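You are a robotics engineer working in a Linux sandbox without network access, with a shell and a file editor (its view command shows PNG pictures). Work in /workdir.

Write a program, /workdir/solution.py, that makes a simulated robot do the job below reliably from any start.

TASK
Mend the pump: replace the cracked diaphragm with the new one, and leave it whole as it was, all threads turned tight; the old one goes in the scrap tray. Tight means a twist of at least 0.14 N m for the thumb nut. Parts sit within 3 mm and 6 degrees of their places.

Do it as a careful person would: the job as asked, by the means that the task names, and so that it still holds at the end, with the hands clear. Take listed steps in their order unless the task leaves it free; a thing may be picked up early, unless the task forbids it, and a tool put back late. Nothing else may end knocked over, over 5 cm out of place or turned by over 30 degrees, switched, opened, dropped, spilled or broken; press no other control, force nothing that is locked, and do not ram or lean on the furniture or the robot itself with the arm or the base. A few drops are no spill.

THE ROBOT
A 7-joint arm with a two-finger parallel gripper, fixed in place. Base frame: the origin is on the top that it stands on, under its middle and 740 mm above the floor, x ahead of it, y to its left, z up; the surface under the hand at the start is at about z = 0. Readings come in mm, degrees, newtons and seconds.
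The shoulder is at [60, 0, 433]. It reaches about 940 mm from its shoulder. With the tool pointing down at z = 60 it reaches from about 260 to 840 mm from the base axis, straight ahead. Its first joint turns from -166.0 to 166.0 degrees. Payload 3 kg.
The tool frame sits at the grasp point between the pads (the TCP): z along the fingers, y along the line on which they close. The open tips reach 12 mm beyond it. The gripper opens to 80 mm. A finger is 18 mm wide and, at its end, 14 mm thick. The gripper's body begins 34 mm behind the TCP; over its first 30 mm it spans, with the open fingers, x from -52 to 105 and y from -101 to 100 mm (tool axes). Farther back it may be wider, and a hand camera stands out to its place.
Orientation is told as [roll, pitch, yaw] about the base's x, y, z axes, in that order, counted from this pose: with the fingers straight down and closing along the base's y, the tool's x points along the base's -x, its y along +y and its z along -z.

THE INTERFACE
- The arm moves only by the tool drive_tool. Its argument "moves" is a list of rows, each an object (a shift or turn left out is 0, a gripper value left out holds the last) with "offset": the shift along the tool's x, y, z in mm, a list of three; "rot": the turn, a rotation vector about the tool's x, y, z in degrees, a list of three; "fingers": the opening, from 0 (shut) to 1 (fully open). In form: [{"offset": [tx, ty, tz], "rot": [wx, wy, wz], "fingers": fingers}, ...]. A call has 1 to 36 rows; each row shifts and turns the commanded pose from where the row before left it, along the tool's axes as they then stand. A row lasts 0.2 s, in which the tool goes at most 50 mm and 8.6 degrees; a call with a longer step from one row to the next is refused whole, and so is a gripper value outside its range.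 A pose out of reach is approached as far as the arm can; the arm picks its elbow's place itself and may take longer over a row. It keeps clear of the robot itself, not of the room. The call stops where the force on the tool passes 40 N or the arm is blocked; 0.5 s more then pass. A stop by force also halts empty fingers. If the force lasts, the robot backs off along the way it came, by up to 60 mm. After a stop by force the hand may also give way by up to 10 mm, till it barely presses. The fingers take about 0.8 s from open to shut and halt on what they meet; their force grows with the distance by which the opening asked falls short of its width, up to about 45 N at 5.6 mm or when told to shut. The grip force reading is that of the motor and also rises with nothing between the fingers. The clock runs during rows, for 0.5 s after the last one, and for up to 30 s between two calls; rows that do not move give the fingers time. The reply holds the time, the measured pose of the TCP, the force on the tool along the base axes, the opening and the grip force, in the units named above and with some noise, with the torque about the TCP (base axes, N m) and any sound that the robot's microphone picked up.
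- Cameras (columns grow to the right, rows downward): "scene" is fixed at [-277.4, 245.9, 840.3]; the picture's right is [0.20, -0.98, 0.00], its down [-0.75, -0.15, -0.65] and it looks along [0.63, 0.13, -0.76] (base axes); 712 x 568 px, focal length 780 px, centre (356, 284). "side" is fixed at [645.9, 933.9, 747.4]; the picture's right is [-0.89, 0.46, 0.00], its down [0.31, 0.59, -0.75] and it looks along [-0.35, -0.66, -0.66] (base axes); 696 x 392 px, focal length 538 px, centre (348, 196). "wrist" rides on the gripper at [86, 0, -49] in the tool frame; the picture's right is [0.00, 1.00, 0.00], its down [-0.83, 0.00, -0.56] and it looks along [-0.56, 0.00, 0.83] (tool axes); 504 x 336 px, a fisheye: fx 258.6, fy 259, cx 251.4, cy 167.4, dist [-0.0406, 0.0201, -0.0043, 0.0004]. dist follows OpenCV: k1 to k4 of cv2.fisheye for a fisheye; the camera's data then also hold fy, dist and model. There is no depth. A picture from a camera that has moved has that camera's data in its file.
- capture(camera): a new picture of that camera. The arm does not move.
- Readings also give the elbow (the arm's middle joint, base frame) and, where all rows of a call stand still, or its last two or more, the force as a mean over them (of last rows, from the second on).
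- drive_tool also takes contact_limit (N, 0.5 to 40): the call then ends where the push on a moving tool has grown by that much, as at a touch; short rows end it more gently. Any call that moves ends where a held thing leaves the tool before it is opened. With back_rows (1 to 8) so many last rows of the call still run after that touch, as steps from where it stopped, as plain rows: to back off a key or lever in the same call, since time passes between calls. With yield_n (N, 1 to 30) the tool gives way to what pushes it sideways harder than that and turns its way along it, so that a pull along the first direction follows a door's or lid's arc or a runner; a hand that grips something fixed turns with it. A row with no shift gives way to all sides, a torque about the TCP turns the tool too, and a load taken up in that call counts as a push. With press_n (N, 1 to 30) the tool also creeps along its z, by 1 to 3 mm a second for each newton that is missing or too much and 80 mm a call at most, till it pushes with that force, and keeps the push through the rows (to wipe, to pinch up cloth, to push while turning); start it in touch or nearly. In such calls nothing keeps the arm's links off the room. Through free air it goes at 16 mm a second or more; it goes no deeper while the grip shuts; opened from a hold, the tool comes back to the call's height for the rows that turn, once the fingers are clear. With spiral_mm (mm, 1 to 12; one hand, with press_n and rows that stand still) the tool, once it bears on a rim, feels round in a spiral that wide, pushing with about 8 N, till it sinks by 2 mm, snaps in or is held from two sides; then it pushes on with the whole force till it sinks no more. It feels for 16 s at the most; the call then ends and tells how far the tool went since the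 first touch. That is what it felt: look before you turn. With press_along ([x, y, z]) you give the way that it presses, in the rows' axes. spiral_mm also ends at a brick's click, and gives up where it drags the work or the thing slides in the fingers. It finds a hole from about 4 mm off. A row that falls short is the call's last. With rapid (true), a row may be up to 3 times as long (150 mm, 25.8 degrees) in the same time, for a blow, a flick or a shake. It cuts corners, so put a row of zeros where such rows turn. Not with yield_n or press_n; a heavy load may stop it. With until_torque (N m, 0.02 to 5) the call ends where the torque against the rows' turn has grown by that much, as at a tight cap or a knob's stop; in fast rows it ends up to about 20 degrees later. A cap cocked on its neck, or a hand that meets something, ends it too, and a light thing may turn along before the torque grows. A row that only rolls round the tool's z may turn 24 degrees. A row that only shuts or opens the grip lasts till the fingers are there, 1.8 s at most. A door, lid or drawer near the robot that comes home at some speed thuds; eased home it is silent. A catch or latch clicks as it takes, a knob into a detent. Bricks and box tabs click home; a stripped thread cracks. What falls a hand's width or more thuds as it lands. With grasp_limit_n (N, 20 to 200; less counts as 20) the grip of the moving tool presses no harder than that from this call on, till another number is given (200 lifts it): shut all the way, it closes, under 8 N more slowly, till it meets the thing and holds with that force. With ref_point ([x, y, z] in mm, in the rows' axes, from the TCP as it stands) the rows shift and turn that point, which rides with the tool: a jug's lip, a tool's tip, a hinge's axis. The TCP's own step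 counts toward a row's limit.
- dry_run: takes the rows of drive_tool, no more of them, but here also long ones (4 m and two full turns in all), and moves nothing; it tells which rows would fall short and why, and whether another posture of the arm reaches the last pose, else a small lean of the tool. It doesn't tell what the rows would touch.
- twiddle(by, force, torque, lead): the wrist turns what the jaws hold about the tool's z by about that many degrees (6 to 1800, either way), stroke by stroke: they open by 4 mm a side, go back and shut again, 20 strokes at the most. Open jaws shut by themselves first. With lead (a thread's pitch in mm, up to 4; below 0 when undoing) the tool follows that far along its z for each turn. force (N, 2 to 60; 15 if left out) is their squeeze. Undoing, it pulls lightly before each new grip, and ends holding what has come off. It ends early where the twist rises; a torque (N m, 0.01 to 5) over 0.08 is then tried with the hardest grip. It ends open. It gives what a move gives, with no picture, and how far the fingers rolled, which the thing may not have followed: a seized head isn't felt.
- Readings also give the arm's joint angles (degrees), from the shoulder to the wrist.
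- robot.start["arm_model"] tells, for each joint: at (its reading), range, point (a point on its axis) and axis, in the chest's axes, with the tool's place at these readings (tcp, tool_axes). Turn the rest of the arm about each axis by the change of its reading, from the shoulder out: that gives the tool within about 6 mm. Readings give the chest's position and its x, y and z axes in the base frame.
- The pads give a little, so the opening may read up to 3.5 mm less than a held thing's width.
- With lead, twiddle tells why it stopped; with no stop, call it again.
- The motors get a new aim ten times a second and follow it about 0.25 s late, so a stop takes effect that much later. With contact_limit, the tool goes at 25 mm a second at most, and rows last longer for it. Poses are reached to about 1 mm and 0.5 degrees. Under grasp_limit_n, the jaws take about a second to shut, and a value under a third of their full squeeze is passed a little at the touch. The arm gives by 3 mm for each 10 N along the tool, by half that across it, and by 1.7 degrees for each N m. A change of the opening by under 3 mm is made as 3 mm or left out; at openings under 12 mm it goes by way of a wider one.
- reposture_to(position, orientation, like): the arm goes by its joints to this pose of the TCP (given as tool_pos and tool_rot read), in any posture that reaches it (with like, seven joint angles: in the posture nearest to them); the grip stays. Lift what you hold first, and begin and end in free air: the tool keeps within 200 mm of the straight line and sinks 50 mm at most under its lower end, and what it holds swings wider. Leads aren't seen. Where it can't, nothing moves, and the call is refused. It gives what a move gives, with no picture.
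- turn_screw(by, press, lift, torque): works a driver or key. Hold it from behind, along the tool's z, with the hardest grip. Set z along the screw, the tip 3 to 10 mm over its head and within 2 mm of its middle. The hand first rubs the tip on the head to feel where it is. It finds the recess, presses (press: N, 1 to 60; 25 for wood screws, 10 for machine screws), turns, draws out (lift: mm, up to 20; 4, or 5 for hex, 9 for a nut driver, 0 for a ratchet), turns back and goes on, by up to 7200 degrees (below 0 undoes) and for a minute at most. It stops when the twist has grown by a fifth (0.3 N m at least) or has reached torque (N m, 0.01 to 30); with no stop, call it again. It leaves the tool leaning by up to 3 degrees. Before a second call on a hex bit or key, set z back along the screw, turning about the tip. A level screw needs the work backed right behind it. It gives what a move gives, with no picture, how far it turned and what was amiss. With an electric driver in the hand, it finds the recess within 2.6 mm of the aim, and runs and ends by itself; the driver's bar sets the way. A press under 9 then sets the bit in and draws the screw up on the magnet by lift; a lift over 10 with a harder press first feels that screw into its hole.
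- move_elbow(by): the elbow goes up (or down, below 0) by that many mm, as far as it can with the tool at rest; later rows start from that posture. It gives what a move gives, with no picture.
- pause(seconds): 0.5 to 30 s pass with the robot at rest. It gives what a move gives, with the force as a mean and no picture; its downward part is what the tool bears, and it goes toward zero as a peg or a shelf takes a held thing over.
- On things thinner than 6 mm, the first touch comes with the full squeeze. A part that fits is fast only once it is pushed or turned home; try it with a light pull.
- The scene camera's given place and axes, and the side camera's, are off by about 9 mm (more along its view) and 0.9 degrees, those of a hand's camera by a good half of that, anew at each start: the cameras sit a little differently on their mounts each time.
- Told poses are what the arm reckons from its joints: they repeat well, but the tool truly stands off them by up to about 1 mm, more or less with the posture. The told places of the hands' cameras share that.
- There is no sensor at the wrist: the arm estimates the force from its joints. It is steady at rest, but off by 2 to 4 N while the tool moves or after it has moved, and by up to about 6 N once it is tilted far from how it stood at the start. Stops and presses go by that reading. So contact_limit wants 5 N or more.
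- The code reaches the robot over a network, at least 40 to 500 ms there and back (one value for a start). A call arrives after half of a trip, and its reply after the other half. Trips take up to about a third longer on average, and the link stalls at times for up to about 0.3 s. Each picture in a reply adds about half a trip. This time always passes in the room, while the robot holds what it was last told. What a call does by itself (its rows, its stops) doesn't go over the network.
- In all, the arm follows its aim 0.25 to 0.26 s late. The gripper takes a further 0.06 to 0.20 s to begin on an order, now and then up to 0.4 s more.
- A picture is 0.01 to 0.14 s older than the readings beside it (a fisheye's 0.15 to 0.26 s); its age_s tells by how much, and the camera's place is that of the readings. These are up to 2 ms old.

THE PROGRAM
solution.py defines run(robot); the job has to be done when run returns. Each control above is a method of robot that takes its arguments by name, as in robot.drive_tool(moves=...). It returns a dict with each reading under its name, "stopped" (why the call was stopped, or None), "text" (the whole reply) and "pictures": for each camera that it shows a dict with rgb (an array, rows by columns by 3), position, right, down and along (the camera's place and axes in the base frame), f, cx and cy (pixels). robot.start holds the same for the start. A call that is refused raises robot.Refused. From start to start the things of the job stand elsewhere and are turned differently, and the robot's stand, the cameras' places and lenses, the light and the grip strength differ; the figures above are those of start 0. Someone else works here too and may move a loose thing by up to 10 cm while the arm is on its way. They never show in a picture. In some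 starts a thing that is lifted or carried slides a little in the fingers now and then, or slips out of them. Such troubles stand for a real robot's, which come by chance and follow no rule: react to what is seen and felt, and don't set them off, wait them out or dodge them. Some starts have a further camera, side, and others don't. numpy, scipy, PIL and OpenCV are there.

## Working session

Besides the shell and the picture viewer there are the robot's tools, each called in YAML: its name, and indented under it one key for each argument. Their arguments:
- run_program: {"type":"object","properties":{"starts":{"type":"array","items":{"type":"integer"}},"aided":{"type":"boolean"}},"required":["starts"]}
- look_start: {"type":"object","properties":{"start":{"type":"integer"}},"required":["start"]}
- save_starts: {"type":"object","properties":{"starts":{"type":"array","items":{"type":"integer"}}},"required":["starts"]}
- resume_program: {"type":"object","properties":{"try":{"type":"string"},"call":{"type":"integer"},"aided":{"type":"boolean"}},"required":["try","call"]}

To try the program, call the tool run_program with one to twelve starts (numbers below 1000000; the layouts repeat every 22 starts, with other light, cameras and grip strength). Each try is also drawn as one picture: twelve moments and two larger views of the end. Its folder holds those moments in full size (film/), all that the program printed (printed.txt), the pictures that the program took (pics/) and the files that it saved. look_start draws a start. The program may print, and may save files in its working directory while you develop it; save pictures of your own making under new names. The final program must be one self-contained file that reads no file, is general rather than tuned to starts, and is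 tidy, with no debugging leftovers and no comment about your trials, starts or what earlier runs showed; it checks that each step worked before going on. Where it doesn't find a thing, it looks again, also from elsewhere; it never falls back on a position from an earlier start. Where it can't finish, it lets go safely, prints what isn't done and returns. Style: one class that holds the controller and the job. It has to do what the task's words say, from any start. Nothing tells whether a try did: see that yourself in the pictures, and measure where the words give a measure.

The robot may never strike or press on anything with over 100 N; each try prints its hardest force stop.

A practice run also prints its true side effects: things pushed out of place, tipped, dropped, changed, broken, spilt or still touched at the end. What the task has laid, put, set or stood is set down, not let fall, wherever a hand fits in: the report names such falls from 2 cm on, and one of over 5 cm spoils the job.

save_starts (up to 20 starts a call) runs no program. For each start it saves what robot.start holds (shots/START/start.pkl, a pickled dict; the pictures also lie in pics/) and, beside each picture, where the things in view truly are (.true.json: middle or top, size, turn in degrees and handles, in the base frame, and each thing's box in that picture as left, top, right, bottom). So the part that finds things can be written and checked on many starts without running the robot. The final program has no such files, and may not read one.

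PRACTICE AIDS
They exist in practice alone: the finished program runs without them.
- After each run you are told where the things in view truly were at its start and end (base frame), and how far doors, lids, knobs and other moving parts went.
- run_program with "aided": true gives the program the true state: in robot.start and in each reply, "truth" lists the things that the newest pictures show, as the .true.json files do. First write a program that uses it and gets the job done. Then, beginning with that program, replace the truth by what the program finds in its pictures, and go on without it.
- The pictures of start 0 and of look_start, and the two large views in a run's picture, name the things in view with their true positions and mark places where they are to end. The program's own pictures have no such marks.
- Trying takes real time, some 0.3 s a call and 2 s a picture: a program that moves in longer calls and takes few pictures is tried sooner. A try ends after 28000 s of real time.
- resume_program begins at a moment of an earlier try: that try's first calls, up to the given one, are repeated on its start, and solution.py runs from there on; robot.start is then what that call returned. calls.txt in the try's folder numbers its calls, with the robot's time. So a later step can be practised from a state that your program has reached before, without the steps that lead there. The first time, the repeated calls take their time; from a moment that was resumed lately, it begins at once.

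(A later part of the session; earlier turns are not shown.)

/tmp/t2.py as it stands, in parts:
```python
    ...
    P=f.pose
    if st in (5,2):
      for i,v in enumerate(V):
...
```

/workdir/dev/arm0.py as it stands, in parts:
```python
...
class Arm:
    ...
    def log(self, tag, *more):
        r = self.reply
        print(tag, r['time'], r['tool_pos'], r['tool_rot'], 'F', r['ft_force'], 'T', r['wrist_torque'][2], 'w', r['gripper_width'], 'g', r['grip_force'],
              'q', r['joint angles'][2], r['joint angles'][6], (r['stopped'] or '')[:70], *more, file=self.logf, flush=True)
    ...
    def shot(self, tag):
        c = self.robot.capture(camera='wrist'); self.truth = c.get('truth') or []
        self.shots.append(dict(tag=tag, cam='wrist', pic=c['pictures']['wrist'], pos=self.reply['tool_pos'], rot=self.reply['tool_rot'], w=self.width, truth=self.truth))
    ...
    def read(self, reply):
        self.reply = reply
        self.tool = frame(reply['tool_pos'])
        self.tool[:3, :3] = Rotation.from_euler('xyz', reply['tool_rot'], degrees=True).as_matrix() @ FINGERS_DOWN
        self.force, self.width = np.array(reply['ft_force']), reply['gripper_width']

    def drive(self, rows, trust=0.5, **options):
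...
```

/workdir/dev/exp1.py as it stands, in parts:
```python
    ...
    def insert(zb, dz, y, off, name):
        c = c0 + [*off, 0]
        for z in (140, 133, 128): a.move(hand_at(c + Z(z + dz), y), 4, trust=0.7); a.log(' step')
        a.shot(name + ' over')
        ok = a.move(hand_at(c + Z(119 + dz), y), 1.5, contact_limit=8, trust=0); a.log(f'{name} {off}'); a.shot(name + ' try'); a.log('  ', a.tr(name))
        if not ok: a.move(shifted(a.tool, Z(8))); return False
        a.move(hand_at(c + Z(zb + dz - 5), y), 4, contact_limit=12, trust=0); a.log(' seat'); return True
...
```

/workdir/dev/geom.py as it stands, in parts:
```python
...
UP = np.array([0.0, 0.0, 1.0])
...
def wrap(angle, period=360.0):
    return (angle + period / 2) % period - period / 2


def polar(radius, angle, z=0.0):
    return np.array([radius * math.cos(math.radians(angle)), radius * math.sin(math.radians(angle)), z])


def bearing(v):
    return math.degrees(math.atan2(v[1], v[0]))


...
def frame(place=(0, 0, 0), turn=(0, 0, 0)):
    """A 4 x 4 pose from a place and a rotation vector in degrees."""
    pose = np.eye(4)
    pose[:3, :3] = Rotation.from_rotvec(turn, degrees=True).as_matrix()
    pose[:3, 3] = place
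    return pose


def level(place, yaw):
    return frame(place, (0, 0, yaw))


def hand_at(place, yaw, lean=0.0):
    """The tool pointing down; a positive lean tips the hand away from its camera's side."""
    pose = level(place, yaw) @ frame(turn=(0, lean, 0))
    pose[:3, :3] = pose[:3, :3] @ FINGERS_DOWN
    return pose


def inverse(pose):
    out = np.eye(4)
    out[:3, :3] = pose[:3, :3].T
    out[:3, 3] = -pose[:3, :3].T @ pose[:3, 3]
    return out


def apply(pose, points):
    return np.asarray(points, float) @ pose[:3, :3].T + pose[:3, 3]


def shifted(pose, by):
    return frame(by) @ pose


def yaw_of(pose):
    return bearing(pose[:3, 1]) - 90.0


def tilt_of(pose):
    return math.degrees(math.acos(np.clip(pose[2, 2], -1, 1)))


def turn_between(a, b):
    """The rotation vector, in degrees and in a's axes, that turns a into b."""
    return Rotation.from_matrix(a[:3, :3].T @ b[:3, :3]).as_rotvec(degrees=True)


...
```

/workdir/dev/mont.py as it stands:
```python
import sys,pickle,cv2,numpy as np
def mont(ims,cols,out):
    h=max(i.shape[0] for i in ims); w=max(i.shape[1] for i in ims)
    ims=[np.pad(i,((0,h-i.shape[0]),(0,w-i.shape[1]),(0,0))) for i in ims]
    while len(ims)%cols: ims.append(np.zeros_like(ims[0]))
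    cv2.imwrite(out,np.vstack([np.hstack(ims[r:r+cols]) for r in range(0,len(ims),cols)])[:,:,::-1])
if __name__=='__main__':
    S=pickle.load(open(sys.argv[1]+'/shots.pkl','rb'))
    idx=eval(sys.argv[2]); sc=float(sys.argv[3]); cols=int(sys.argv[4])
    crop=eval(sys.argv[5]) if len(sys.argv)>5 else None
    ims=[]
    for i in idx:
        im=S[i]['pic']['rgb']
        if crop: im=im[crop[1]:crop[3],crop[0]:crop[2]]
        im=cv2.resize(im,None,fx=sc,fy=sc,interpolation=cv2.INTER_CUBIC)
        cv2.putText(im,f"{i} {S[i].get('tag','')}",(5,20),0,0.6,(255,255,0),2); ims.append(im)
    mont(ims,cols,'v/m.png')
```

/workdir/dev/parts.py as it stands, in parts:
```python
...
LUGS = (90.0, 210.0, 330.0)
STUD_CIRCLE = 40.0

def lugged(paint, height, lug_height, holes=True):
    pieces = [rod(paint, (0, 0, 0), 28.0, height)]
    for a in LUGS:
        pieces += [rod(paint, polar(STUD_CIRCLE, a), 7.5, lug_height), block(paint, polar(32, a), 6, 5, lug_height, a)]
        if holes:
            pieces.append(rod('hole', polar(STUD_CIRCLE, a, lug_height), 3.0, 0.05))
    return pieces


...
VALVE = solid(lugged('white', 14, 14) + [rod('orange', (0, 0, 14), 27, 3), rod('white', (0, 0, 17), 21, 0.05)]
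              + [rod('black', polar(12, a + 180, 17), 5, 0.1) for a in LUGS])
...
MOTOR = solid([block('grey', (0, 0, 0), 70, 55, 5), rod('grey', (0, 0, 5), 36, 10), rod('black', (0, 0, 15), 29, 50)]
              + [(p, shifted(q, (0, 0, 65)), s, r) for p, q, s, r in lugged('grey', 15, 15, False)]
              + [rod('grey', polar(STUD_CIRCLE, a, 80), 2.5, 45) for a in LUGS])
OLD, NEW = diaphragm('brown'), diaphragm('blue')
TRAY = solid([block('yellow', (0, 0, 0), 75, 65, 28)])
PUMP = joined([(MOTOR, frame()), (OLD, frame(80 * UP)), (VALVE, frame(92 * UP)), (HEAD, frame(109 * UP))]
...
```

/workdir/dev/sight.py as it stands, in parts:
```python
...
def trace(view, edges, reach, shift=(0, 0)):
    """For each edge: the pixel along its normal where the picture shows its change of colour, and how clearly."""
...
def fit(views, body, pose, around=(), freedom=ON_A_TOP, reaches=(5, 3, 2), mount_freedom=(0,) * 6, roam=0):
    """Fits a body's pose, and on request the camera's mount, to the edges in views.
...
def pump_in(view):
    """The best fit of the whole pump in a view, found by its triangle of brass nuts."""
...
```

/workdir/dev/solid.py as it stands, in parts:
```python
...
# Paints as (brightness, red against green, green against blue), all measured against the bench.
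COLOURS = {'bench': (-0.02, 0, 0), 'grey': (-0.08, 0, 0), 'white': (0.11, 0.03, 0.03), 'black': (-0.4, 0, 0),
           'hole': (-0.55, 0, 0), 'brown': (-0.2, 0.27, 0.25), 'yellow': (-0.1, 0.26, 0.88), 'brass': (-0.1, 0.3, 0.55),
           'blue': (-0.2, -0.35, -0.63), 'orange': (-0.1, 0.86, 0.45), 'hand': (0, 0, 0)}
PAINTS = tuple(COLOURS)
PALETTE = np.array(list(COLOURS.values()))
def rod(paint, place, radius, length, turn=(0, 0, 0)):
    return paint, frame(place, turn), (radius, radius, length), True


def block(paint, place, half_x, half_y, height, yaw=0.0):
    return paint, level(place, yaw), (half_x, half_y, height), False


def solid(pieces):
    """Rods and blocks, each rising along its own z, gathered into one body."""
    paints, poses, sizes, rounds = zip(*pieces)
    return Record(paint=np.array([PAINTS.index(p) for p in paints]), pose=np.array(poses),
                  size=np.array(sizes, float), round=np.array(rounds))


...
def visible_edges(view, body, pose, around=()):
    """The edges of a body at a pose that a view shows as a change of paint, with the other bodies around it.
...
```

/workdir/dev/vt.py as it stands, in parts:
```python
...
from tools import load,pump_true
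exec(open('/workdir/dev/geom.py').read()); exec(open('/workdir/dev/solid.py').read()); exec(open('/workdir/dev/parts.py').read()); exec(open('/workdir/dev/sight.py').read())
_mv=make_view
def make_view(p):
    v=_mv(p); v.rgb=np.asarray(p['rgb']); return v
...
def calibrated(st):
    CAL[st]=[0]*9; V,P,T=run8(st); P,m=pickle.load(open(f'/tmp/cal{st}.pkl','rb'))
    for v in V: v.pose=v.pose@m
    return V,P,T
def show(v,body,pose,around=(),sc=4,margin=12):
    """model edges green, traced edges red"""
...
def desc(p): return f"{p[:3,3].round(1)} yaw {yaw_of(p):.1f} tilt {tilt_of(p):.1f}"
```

View /workdir/v/m.png

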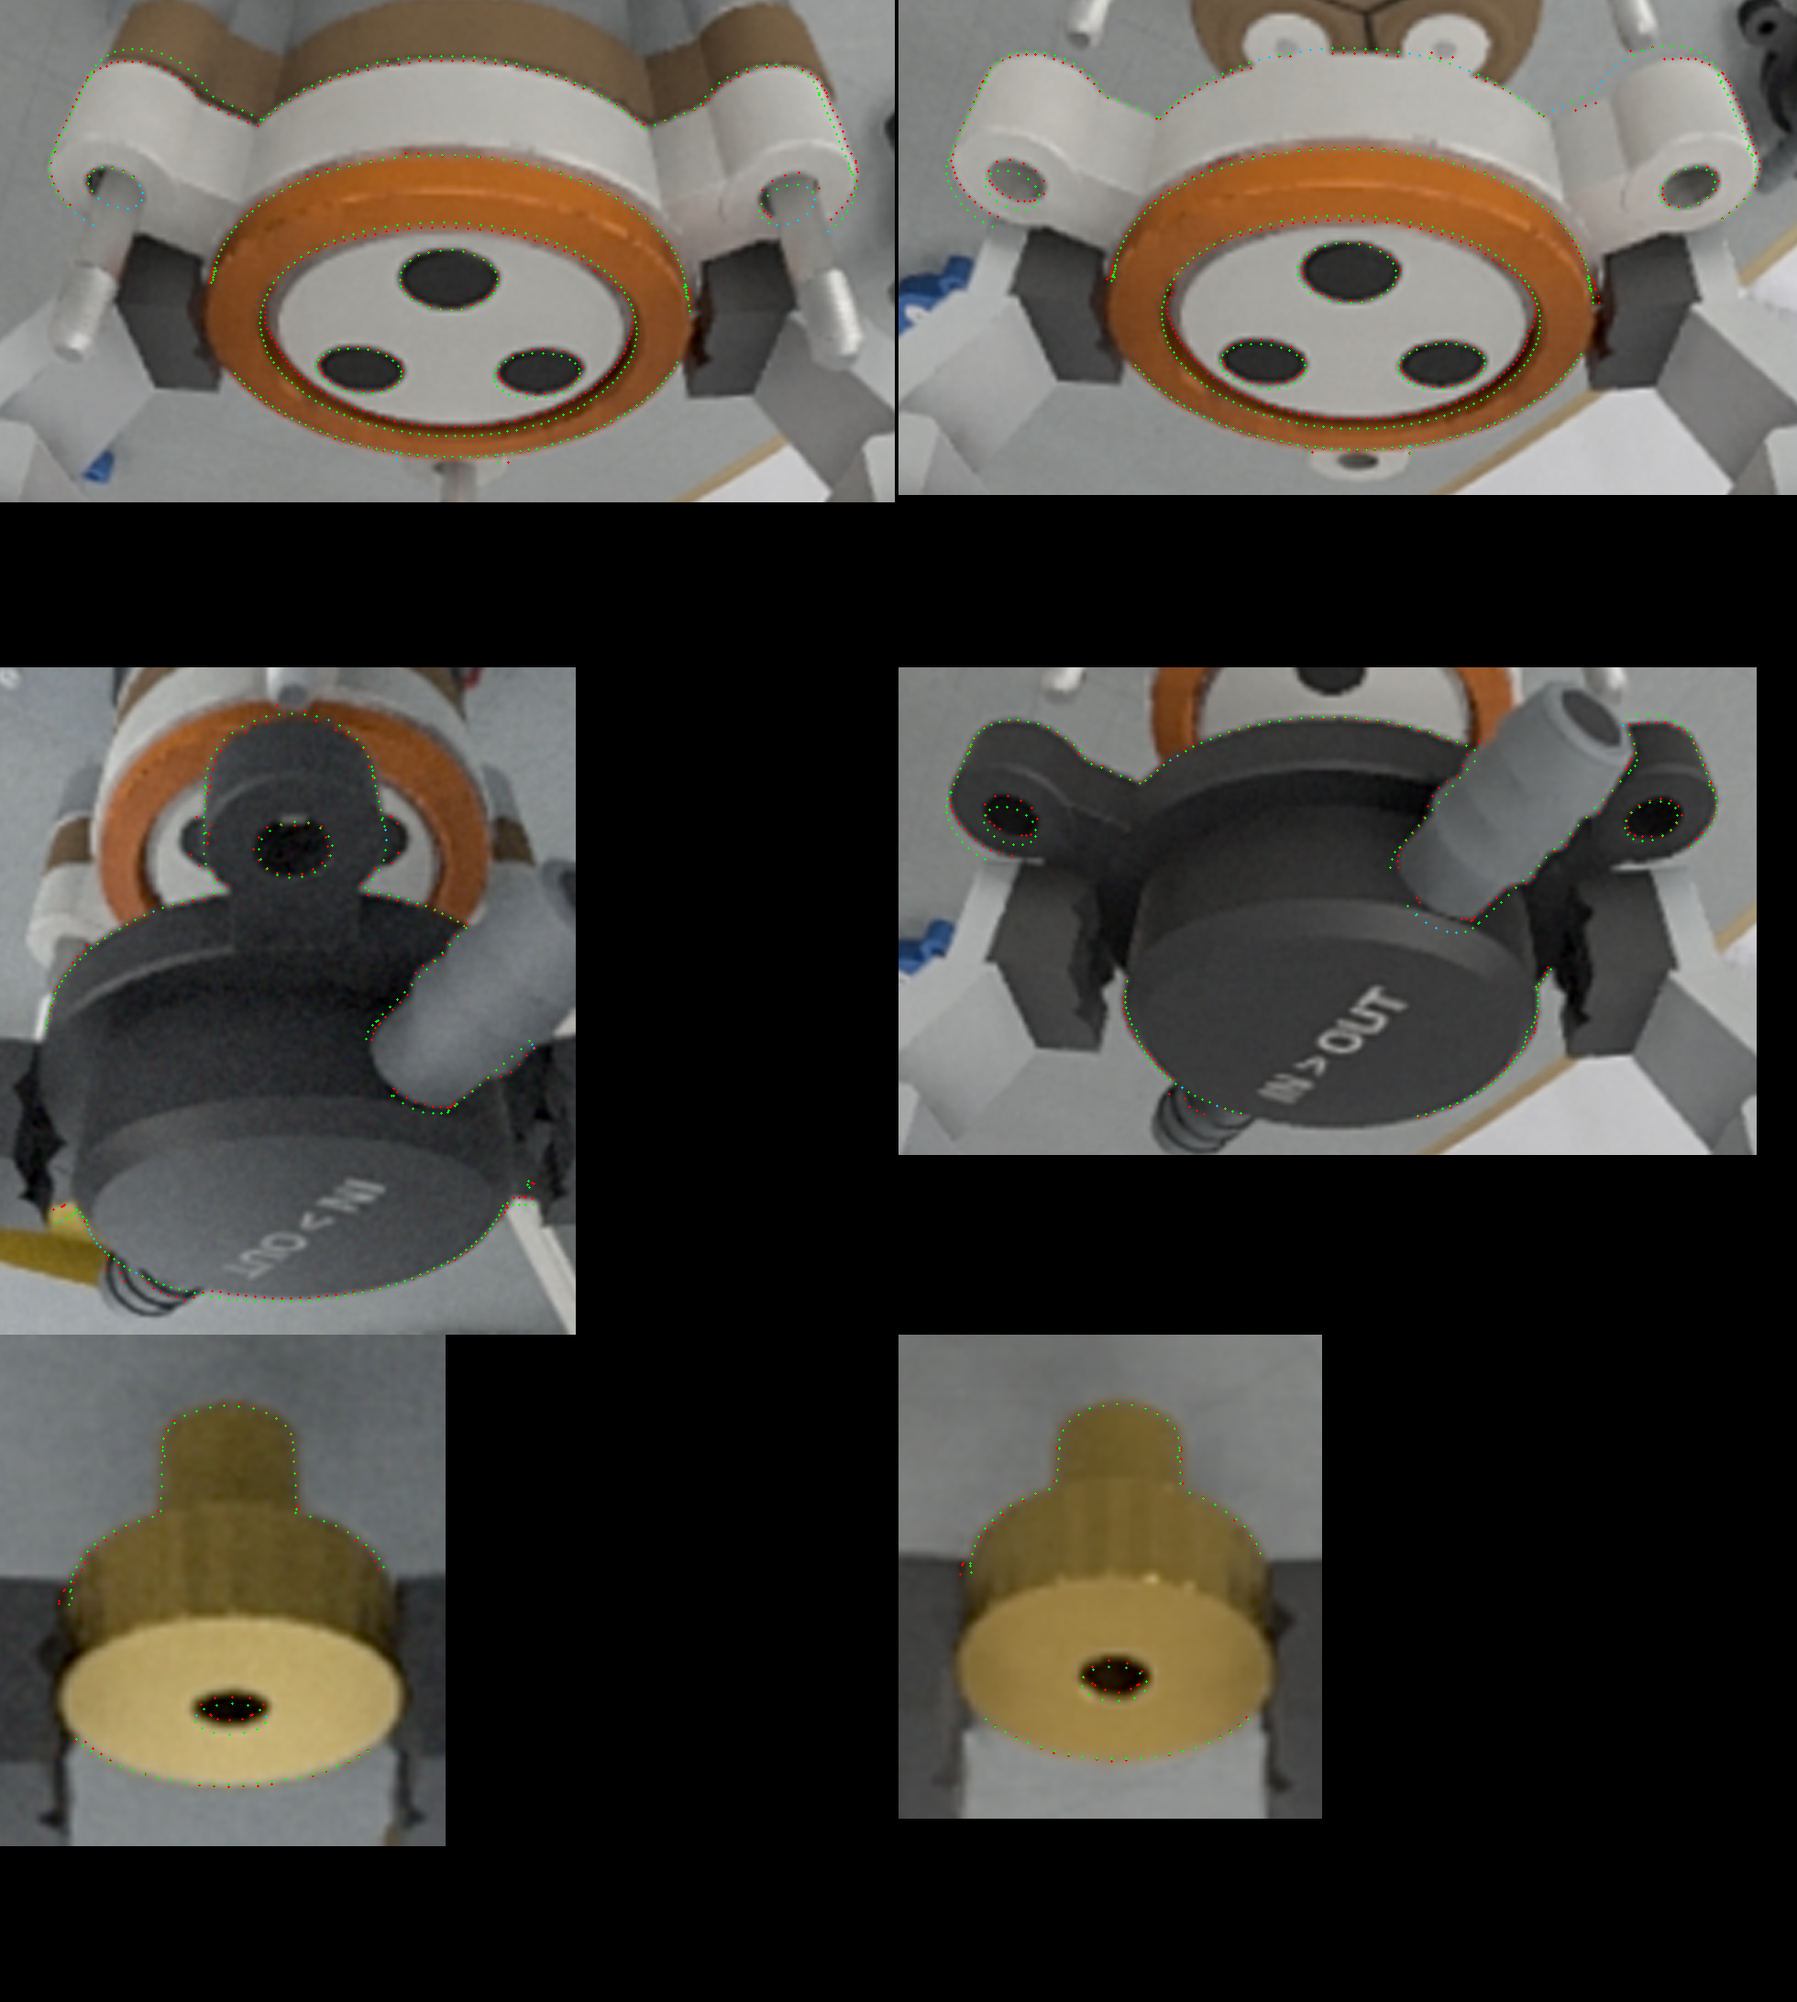

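```bash
cd /workdir && cat > /tmp/t4.py <<'E'
import sys,time; sys.path.insert(0,'/workdir/dev')
from vt import *
def lug(paint,p):
    pcs=[rod(paint,(0,0,0),p['R'],p['H'])]
    for a in LUGS: pcs+=[rod(paint,polar(40,a),p['lr'],p['H']),block(paint,polar(32,a),6,p['nw'],p['H'],a),rod('hole',polar(40,a,p['H']),p['hr'],.05)]
    return pcs
M={'valve':(lambda p:solid(lug('white',p)+[rod('orange',(0,0,p['z0']),p['ro'],p['z1']-p['z0']),rod('hand',(0,0,p['z1']),23,.02),rod('white',(0,0,p['z1']),19,.04)]+[rod('black',polar(p['dc'],a+180,p['z1']),p['dr'],.1) for a in LUGS]),
   dict(R=28,H=14,lr=7.5,nw=5,hr=3,z0=14,ro=27,z1=16.5,dc=12,dr=5),92,(26,27,28,29,30)),
 'head':(lambda p:solid(lug('black',p)+[rod('black',(0,0,9),p['r1'],p['h1']),rod('black',(0,0,9),p['r2'],p['h2'])]+[rod('grey',(s*22,0,p['pz']),p['pr'],24,(0,s*90,0)) for s in(-1,1)]),
   dict(R=28,H=9,lr=7.5,nw=5,hr=3,r1=23,h1=11,r2=21.5,h2=14,pz=16,pr=5.5),109,(16,17,18,19,20)),
 'old':(lambda p:solid(lug('brown',p)+[rod('white',polar(p['dc'],a+180,p['H']),p['dr'],p['dh']) for a in LUGS]),dict(R=28,H=12,lr=7.5,nw=5,hr=3,dc=15,dr=7,dh=.3),80,(36,37,38,39,40))}
R={st:calibrated(st) for st in (5,2,4,16)}
for name,(mk,p,z,idx) in M.items():
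    sets=[]
    for st,(V,P,T) in R.items():
        ar=[(b,shifted(P,UP*h)) for b,h in((MOTOR,0),(OLD,80),(VALVE,92)) if h<z]
        vs=[V[i] for i in idx[:4]]; sets.append([vs,shifted(P,UP*z),ar])
    def cost(p):
        b=mk(p); c=[]
        for vs,pose,ar in sets:
            for v in vs:
                e=visible_edges(v,b,pose,ar); t,k=trace(v,e,3); d=((t-e.pixel)*e.normal).sum(1); c.append((np.log1p((d/.7)**2)[k>.3]))
        return np.concatenate(c).mean()
    for step in (.5,.3,.15):
        for s in sets: s[1]=fit(s[0],mk(p),s[1],s[2],freedom=(1,1,0,0,0,1)).pose
        c=cost(p)
        for k in p:
            for sg in (1,-1):
                while True:
                    q=dict(p); q[k]=round(p[k]+sg*step,2)
                    if q[k]<=0.05: break
                    cq=cost(q)
                    if cq<c-1e-3: p,c=q,cq
                    else: break
        print(name,round(c,3),p,flush=True)
E
timeout 560 python3 /tmp/t4.py
```

```text
valve 0.853 {'R': 28.5, 'H': 13.0, 'lr': 7.5, 'nw': 5, 'hr': 3, 'z0': 13.5, 'ro': 27, 'z1': 17.0, 'dc': 12, 'dr': 4.5}
valve 0.808 {'R': 28.5, 'H': 12.7, 'lr': 7.5, 'nw': 5.3, 'hr': 3.3, 'z0': 13.2, 'ro': 27, 'z1': 17.0, 'dc': 12, 'dr': 4.8}
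valve 0.784 {'R': 28.65, 'H': 12.7, 'lr': 7.65, 'nw': 5.3, 'hr': 3.3, 'z0': 13.05, 'ro': 27, 'z1': 16.7, 'dc': 12, 'dr': 4.8}
head 0.93 {'R': 28, 'H': 8.0, 'lr': 7.5, 'nw': 5, 'hr': 1.5, 'r1': 23.5, 'h1': 11, 'r2': 21.0, 'h2': 14, 'pz': 15.0, 'pr': 5.5}
head 0.836 {'R': 28.3, 'H': 7.7, 'lr': 7.2, 'nw': 5.3, 'hr': 1.5, 'r1': 23.5, 'h1': 11, 'r2': 21.0, 'h2': 14, 'pz': 14.7, 'pr': 5.5}
head 0.786 {'R': 28.3, 'H': 7.85, 'lr': 7.35, 'nw': 5.3, 'hr': 1.5, 'r1': 23.35, 'h1': 11.3, 'r2': 20.85, 'h2': 14.15, 'pz': 14.7, 'pr': 5.5}
old 0.647 {'R': 28.5, 'H': 12, 'lr': 7.5, 'nw': 5, 'hr': 3, 'dc': 15, 'dr': 7.5, 'dh': 0.3}
old 0.627 {'R': 28.5, 'H': 12, 'lr': 7.5, 'nw': 5, 'hr': 3, 'dc': 15, 'dr': 7.5, 'dh': 0.3}
old 0.598 {'R': 28.35, 'H': 12, 'lr': 7.5, 'nw': 5.15, 'hr': 3.15, 'dc': 15.15, 'dr': 7.35, 'dh': 0.3}
```

```bash
cd /workdir && python3 - <<'E'
s=open('dev/parts.py').read()
a=s.index('def lugged'); b=s.index('OLD, NEW =')
s=s[:a]+'''def lugged(paint, height, holes=True):
    pieces = [rod(paint, (0, 0, 0), 28.4, height)]
    for a in LUGS:
        pieces += [rod(paint, polar(STUD_CIRCLE, a), 7.5, height), block(paint, polar(32, a), 6, 5.2, height, a)]
        if holes:
            pieces.append(rod('hole', polar(STUD_CIRCLE, a, height), 3.1, 0.05))
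    return pieces


def diaphragm(paint):
    return solid(lugged(paint, 12) + [rod('white', polar(15, a + 180, 12), 7.3, 0.3) for a in LUGS])


NUT = solid([rod('brass', (0, 0, 0), 5.5, 15), rod('brass', (0, 0, 15), 12.3, 11), rod('hole', (0, 0, 26), 2.6, 0.05)])
VALVE = solid(lugged('white', 12.2) + [rod('orange', (0, 0, 12.2), 27, 4.3), rod('hand', (0, 0, 16.5), 23, 0.02)]
              + [rod('white', (0, 0, 16.5), 19, 0.04)] + [rod('black', polar(12, a + 180, 16.5), 4.8, 0.1) for a in LUGS])
HEAD = solid(lugged('black', 8) + [rod('black', (0, 0, 8), 23.3, 12.3), rod('black', (0, 0, 8), 21, 15)]
             + [rod('grey', (s * 22, 0, 14.7), 5.5, 24, (0, s * 90, 0)) for s in (-1, 1)])
MOTOR = solid([block('grey', (0, 0, 0), 70, 55, 5), rod('grey', (0, 0, 5), 36, 10), rod('black', (0, 0, 15), 29, 50)]
              + [(p, shifted(q, 65 * UP), s, r) for p, q, s, r in lugged('grey', 15, False)]
              + [rod('grey', polar(STUD_CIRCLE, a, 80), 2.5, 45) for a in LUGS])
'''+s[b:]
open('dev/parts.py','w').write(s)
E
sed -i 's/UP\*20,0/UP*29,yaw_of(P)/; s/if st in (5,2):/if st in (5,2,4):/' /tmp/t2.py; python3 /tmp/t2.py | grep -v gripped | cut -c1-120
```

```text
5 true [500.  15.   0.] yaw 0.0 tilt 0.0 first [505.6  15.    0. ] yaw 0.1 tilt 0.0 0.84
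   [0.8, 0.74, 0.74] [500.7  15.1   0. ] yaw 0.1 tilt 0.0 [-0.76 -3.91 -3.38] [-0.03  0.26  0.15] 2.6s
     5 nutheld 0.94 [ 0.1  0.1 31.8] [ 2.  -2.2  0. ] tooltilt 0.3
     6 nutlow 0.90 [-0.3  0.1 31. ] [-1.9  2.1  0. ] tooltilt 0.3
     9 nutheld 0.93 [-0.5 -0.1 31.8] [ 1.1 -2.7  0. ] tooltilt 0.1
     10 nutlow 0.86 [ 0.1  0.  30.6] [-1.8  2.2 -0. ] tooltilt 0.2
     13 nutheld 0.91 [-0.5 -0.2 30.8] [ 1.1 -3.2  0. ] tooltilt 0.2
     14 nutlow 0.88 [ 0.5  0.4 29.9] [-1.7  2.6  0. ] tooltilt 0.1
     21 pump head held 0.76 [-1.5 -0.4 14.9] [-0.6 -0.7  0. ] tooltilt 0.1
     22 pump head high 0.79 [-1.7 -0.2 15.1] [-0.2 -0.9  0.1] tooltilt 0.1
     31 valve plate held 0.66 [ 0.9  0.2 11.4] [-0.4 -0.3  0.2] tooltilt 0.5
     32 valve plate high 0.67 [ 0.6  0.1 11.2] [-0.1 -0.2  0.4] tooltilt 0.5
     41 cracked diaphragm held 0.92 [-1.2  0.1 13.6] [-0.2 -0.4 -0. ] tooltilt 0.1
     42 cracked diaphragm high 0.94 [-1.1  0.3 13.2] [-0.2 -0.2 -0. ] tooltilt 0.1
2 true [470.7 307.3   0. ] yaw -135.0 tilt 0.0 first [471.1 306.3   0. ] yaw -254.7 tilt 0.0 0.48
   [0.82, 0.88, 0.82] [470.9 307.1   0. ] yaw -135.3 tilt 0.0 [  3.22   4.09 -13.84] [-0.44 -0.68 -0.05] 2.9s
     5 nutheld 0.68 [-1.8  0.2 32.3] [-0.6  4.3 -0. ] tooltilt 0.2
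     6 nutlow 0.96 [ 0.1 -0.  31.2] [ 3.  -1.9  0. ] tooltilt 0.1
     9 nutheld 0.64 [ 6.4  0.5 23.7] [0.5 1.4 0. ] tooltilt 0.1
     10 nutlow 0.93 [ 0.6 -0.3 30.2] [ 1.4 -1.4 -0. ] tooltilt 0.1
     13 nutheld 0.70 [-0.5  0.4 30.9] [-0.8  3.3 -0. ] tooltilt 0.2
     14 nutlow 0.91 [ 1.   0.1 29.6] [ 2.3 -1.7  0. ] tooltilt 0.3
     21 pump head held 0.90 [-0.5 -0.9 14.5] [ 0.6 -0.9  0.1] tooltilt 0.1
     22 pump head high 0.92 [-0.4 -0.7 15. ] [ 0.6 -0.5 -0.2] tooltilt 0.1
     31 valve plate held 0.83 [ 0.6 -0.7 12.5] [ 0.1  0.3 -0.2] tooltilt 0.1
     32 valve plate high 0.81 [ 0.8 -1.1 12.5] [ 0.2  0.3 -0.5] tooltilt 0.1
     41 cracked diaphragm held 0.97 [ 0.5 -0.6 13.5] [ 0.3 -0.2 -0.4] tooltilt 0.0
     42 cracked diaphragm high 0.98 [ 0.5 -0.4 13.5] [ 0.3 -0.2 -0.4] tooltilt 0.0
16 true [450. -85.   0.] yaw 0.0 tilt 0.0 first [457.6 -86.5   0. ] yaw -0.1 tilt 0.0 0.85
   [0.81, 0.74, 0.74] [450.7 -84.4   0. ] yaw -0.1 tilt 0.0 [ 2.72 -3.26 -2.42] [ 0.61 -0.42 -0.18] 2.9s
4 true [307.3 258.3   0. ] yaw 45.0 tilt 0.0 first [303.1 255.6   0. ] yaw 45.3 tilt 0.0 0.71
   [0.78, 0.71, 0.71] [307.1 258.4   0. ] yaw 45.4 tilt 0.0 [ 0.13  2.9  -0.97] [-0.59 -0.24  0.01] 2.7s
     5 nutheld 0.92 [-0.  -0.9 31.4] [ 1.9 -1.7  0. ] tooltilt 0.2
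     6 nutlow 0.86 [ 0.9  0.9 30.3] [-1.9  2.   0. ] tooltilt 0.1
     9 nutheld 0.92 [-1.3 -1.1 31.1] [ 1.8 -1.9  0. ] tooltilt 0.2
     10 nutlow 0.88 [-1.1  0.5 30.4] [-2.4  2.3  0. ] tooltilt 0.1
     13 nutheld 0.93 [-1.  -0.4 31.9] [ 1.  -2.5 -0. ] tooltilt 0.2
     14 nutlow 0.88 [-0.5  0.4 30.9] [-2.1  2.8 -0.1] tooltilt 0.2
     21 pump head held 0.78 [-1.2  0.4 15.6] [-0.1 -0.2 -0.1] tooltilt 0.1
     22 pump head high 0.74 [-1.4 -0.  15.6] [-0.3 -0.4 -0.1] tooltilt 0.2
     31 valve plate held 0.72 [-0.4  0.5 12.5] [ 0.1 -0.6 -0.1] tooltilt 0.4
     32 valve plate high 0.68 [ 0.   0.2 12.4] [-0.  -0.  -0.1] tooltilt 0.3
     41 cracked diaphragm held 0.91 [-0.5  0.8 13.6] [-0.2 -0.3  0.4] tooltilt 0.3
     42 cracked diaphragm high 0.92 [-1.1  0.9 13.8] [-0.1 -0.1  0.5] tooltilt 0.2
13 true [343.3 364.7   0. ] yaw 45.0 tilt 0.0 first [345.7 357.    0. ] yaw 44.7 tilt 0.0 0.86
   [0.83, 0.77, 0.76] [343.3 364.1   0. ] yaw 44.6 tilt 0.0 [5.52 2.73 0.54] [-0.34  0.21  0.22] 2.6s
```

```bash
cd /workdir && cat > /tmp/t5.py <<'E'
import sys,time; sys.path.insert(0,'/workdir/dev')
from vt import *
mk=lambda p:solid([rod('brass',(0,0,0),p['sr'],p['sh']),rod('brass',(0,0,p['sh']),p['r'],p['top']-p['sh']),rod('hole',(0,0,p['top']),p['hr'],.05)])
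p=dict(sr=5.5,sh=15,r=12.3,top=26,hr=2.6)
sets=[]
for st in (5,2,4):
    V,P,T=calibrated(st)
    for i in (6,10,14): sets.append([[V[i]],level(V[i].tool[:3,3]-UP*30.5,0),[],(2,2,3,0,0,0)])
    for i in (7,11,15): sets.append([[V[i]],level([*V[i].tool[:2,3],0],0),[],(3,3,0,0,0,0)])
    ar=[(b,shifted(P,UP*h)) for b,h in((MOTOR,0),(OLD,80),(VALVE,92),(HEAD,109))]
    for k,a in enumerate(LUGS): sets.append([[V[1],V[2],V[3],V[4+4*k]],P@frame(polar(40,a,118)),ar,(1,1,0,0,0,0)])
def cost(p,refit):
    b=mk(p); c=[]
    for s in sets:
        pose=fit(s[0],b,s[1],s[2],freedom=s[3],reaches=(4,2) if refit else (2,)).pose
        if refit: s[1]=pose
        for v in s[0]:
            e=visible_edges(v,b,pose,s[2]); t,k=trace(v,e,3); d=((t-e.pixel)*e.normal).sum(1); c.append((np.log1p((d/.7)**2)[k>.3]))
    return np.concatenate(c).mean()
for step in (.5,.25,.12):
    c=cost(p,True)
    for k in p:
        for sg in (1,-1):
            while True:
                q=dict(p); q[k]=round(p[k]+sg*step,2); cq=cost(q,False)
                if cq<c-1e-3: p,c=q,cq
                else: break
    print(round(c,3),p,flush=True)
for s in sets[:3]+sets[9:12]:
    r=fit(s[0],mk(p),s[1],freedom=(3,3,5,4,4,4)); print(round(r.score,2),(inverse(s[0][0].tool)@r.pose)[:3,3],tilt_of(r.pose))
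E
timeout 560 python3 /tmp/t5.py
```

```text
0.494 {'sr': 6.0, 'sh': 16.0, 'r': 12.3, 'top': 26, 'hr': 2.1}
0.463 {'sr': 5.75, 'sh': 16.25, 'r': 12.3, 'top': 26, 'hr': 2.1}
0.459 {'sr': 5.75, 'sh': 16.25, 'r': 12.3, 'top': 26, 'hr': 1.98}
0.98 [-0.79  0.1  31.02] 1.0164782476715783
0.97 [-0.87  0.02 30.79] 1.8992222864512804
0.95 [-0.37  0.42 30.23] 1.132434695396682
1.0 [-0.35 -0.05 31.06] 0.5314810907847151
1.0 [ 0.28 -0.35 29.99] 1.634011458847222
0.98 [ 0.85  0.05 29.26] 0.8644150211323809
```

```bash
cd /workdir && python3 - <<'E'
s=open('dev/parts.py').read()
s=s.replace("NUT = solid([rod('brass', (0, 0, 0), 5.5, 15), rod('brass', (0, 0, 15), 12.3, 11), rod('hole', (0, 0, 26), 2.6, 0.05)])","NUT = solid([rod('brass', (0, 0, 0), 5.75, 16.2), rod('brass', (0, 0, 16.2), 12.3, 9.8), rod('hole', (0, 0, 26), 2.1, 0.05)])")
s=s.replace("+ [rod('grey', (s * 22, 0, 14.7), 5.5, 24, (0, s * 90, 0)) for s in (-1, 1)])","+ [rod('slate', (s * 22, 0, 14.7), 5.5, 24, (0, s * 90, 0)) for s in (-1, 1)]\n             + [block('grey', (0, 0, 23), 13, 1.8, 0.05)])")
s=s.replace("TRAY = solid([block('yellow', (0, 0, 0), 75, 65, 28)])","TRAY = solid([block('yellow', (0, 0, 0), 75, 65, 4)] + [block('yellow', (s * 73, 0, 0), 2, 65, 28) for s in (-1, 1)]\n             + [block('yellow', (0, s * 63, 0), 75, 2, 28) for s in (-1, 1)])")
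open('dev/parts.py','w').write(s)
s=open('dev/solid.py').read()
a=s.index("COLOURS = {"); b=s.index("PAINTS = ")
s=s[:a]+"""COLOURS = {'bench': (-0.02, 0, 0), 'grey': (-0.08, 0, 0), 'slate': (-0.17, 0, 0), 'black': (-0.4, 0, 0),
           'hole': (-0.55, 0, 0), 'white': (0.11, 0.03, 0.03), 'brown': (-0.2, 0.27, 0.25), 'brass': (-0.1, 0.3, 0.55),
           'yellow': (-0.1, 0.26, 0.88), 'orange': (-0.1, 0.86, 0.45), 'blue': (-0.2, -0.35, -0.63), 'hand': (0, 0, 0)}
"""+s[b:]
open('dev/solid.py','w').write(s)
E
cat > dev/motion.py <<'E'
# ---------------------------------------------------------------- ways for the hand

SHOULDER = np.array([60.0, 0.0, 433.0])
CRUISE, LOFTY = 190.0, 380.0
WRIST_SPAN = 135.0


def azimuth(place):
    return bearing(place[:2] - SHOULDER[:2])


def easy_yaw(place):
    """The tool's yaw that puts the last joint in the middle of its range."""
    return azimuth(place) + 45.0


def wrist_strain(pose):
    return wrap(yaw_of(pose) - easy_yaw(pose[:3, 3]))


def wrist_offset(pose):
    """How far out from the shoulder the wrist is, and how far above it."""
    wrist = apply(pose, (0, 0, -210)) - SHOULDER
    return math.hypot(*wrist[:2]) - 88, wrist[2]


def raised(pose, z):
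    """The pose at another height, drawn away from the base as far as the folded elbow needs."""
    pose = shifted(pose, (z - pose[2, 3]) * UP)
    out, up = wrist_offset(pose)
    return shifted(pose, polar(max(0.0, math.sqrt(max(0.0, 205 ** 2 - up ** 2)) - out), azimuth(pose[:3, 3])))


def way_down(pose):
    return [raised(pose, z) for z in (CRUISE, 150, 110, 70) if z > pose[2, 3] + 5] + [pose]


def rows_along(poses, step=45.0):
    """Rows that lead through the poses, turning the way that keeps the last joint in its range."""
    rows, last = [], poses[0]
    for start, goal in zip(poses, poses[1:]):
        turn = wrist_strain(goal) - wrist_strain(start) + wrap(azimuth(goal[:3, 3]) - azimuth(start[:3, 3]))
        rest, way = turn_between(frame(turn=turn * UP) @ start, goal), goal[:3, 3] - start[:3, 3]
        count = max(1, math.ceil(max(np.linalg.norm(way) / step, (abs(turn) + np.linalg.norm(rest)) / 8.4)))
        for share in np.arange(1, count + 1) / count:
            pose = frame(turn=share * turn * UP) @ start @ frame(turn=share * rest)
            pose[:3, 3] = start[:3, 3] + share * way
            rows.append({'offset': (inverse(last) @ pose)[:3, 3].tolist(), 'rot': turn_between(last, pose).tolist()})
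            last = pose
    return rows


def roll(by, lead=0.0):
    """Rows that roll the tool round its z, following a thread's lead."""
    count = max(1, math.ceil(abs(by) / 24))
    return [{'rot': [0, 0, by / count], 'offset': [0, 0, lead * by / count / 360]}] * count


E
cat > dev/exp3.py <<'E'
def run(robot):
    a = Arm(robot); T = robot.start['truth']
    def go(poses): 
        rows = rows_along([a.aim] + poses) + [{}]
        return all(a.drive(rows[i:i + 36]) for i in range(0, len(rows), 36))
    try:
        f = max((pump_in(make_view(p)) for p in robot.start['pictures'].values()), key=lambda f: f.score)
        c = f.pose[:3, 3]; mid = easy_yaw(c)
        go([hand_at(c + LOFTY * UP, mid - 120)]); a.shot('s'); a.log('s')
        for i in range(2): a.drive(roll(-120) + [{}]); a.shot('s'); a.log('s')
        f = max((pump_in(make_view(s['pic'])) for s in a.shots), key=lambda f: f.score)
        c = f.pose[:3, 3]
        for i in range(3):
            go([hand_at(c + polar(35, 120 * i, CRUISE), mid + 120 - 120 * i)]); a.shot('n'); a.log('n')
        go([hand_at(c + CRUISE * UP, mid)])
        t = [t for t in T if t['name'] == 'scrap'][0]; tray = level([*t['top'][:2], 0], t['yaw'])
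        if np.linalg.norm(tray[:2, 3] - [60, 0]) < 230:
            for x, y in ((0, 0), (-25, 0), (-38, 0), (-30, 18), (-30, -18)):
                for lean in (0, 12, 24):
                    out = []
                    for yaw in range(-120, 121, 30):
                        p = apply(tray, (x, y, 18 + lean / 3)); az = azimuth(p)
                        g = frame(p, polar(lean, az + 90)) @ hand_at((0, 0, 0), easy_yaw(p) + yaw)
                        rows = rows_along([a.aim] + way_down(g))
                        tx = robot.dry_run(moves=rows)['text'] if len(rows) <= 36 else 'long'
                        out.append('OK' if 'every row' in tx else 'body' if 'body' in tx else 'jnt' if 'joint' in tx else tx[:40])
                    print(x, y, p.round(), lean, out, file=a.logf, flush=True)
    finally: pickle.dump(a.shots, open('shots.pkl', 'wb'))
E
cat dev/geom.py dev/solid.py dev/parts.py dev/sight.py dev/motion.py dev/arm0.py dev/exp3.py > solution.py; python3 -c "import solution"
```

```text
(no output)
```

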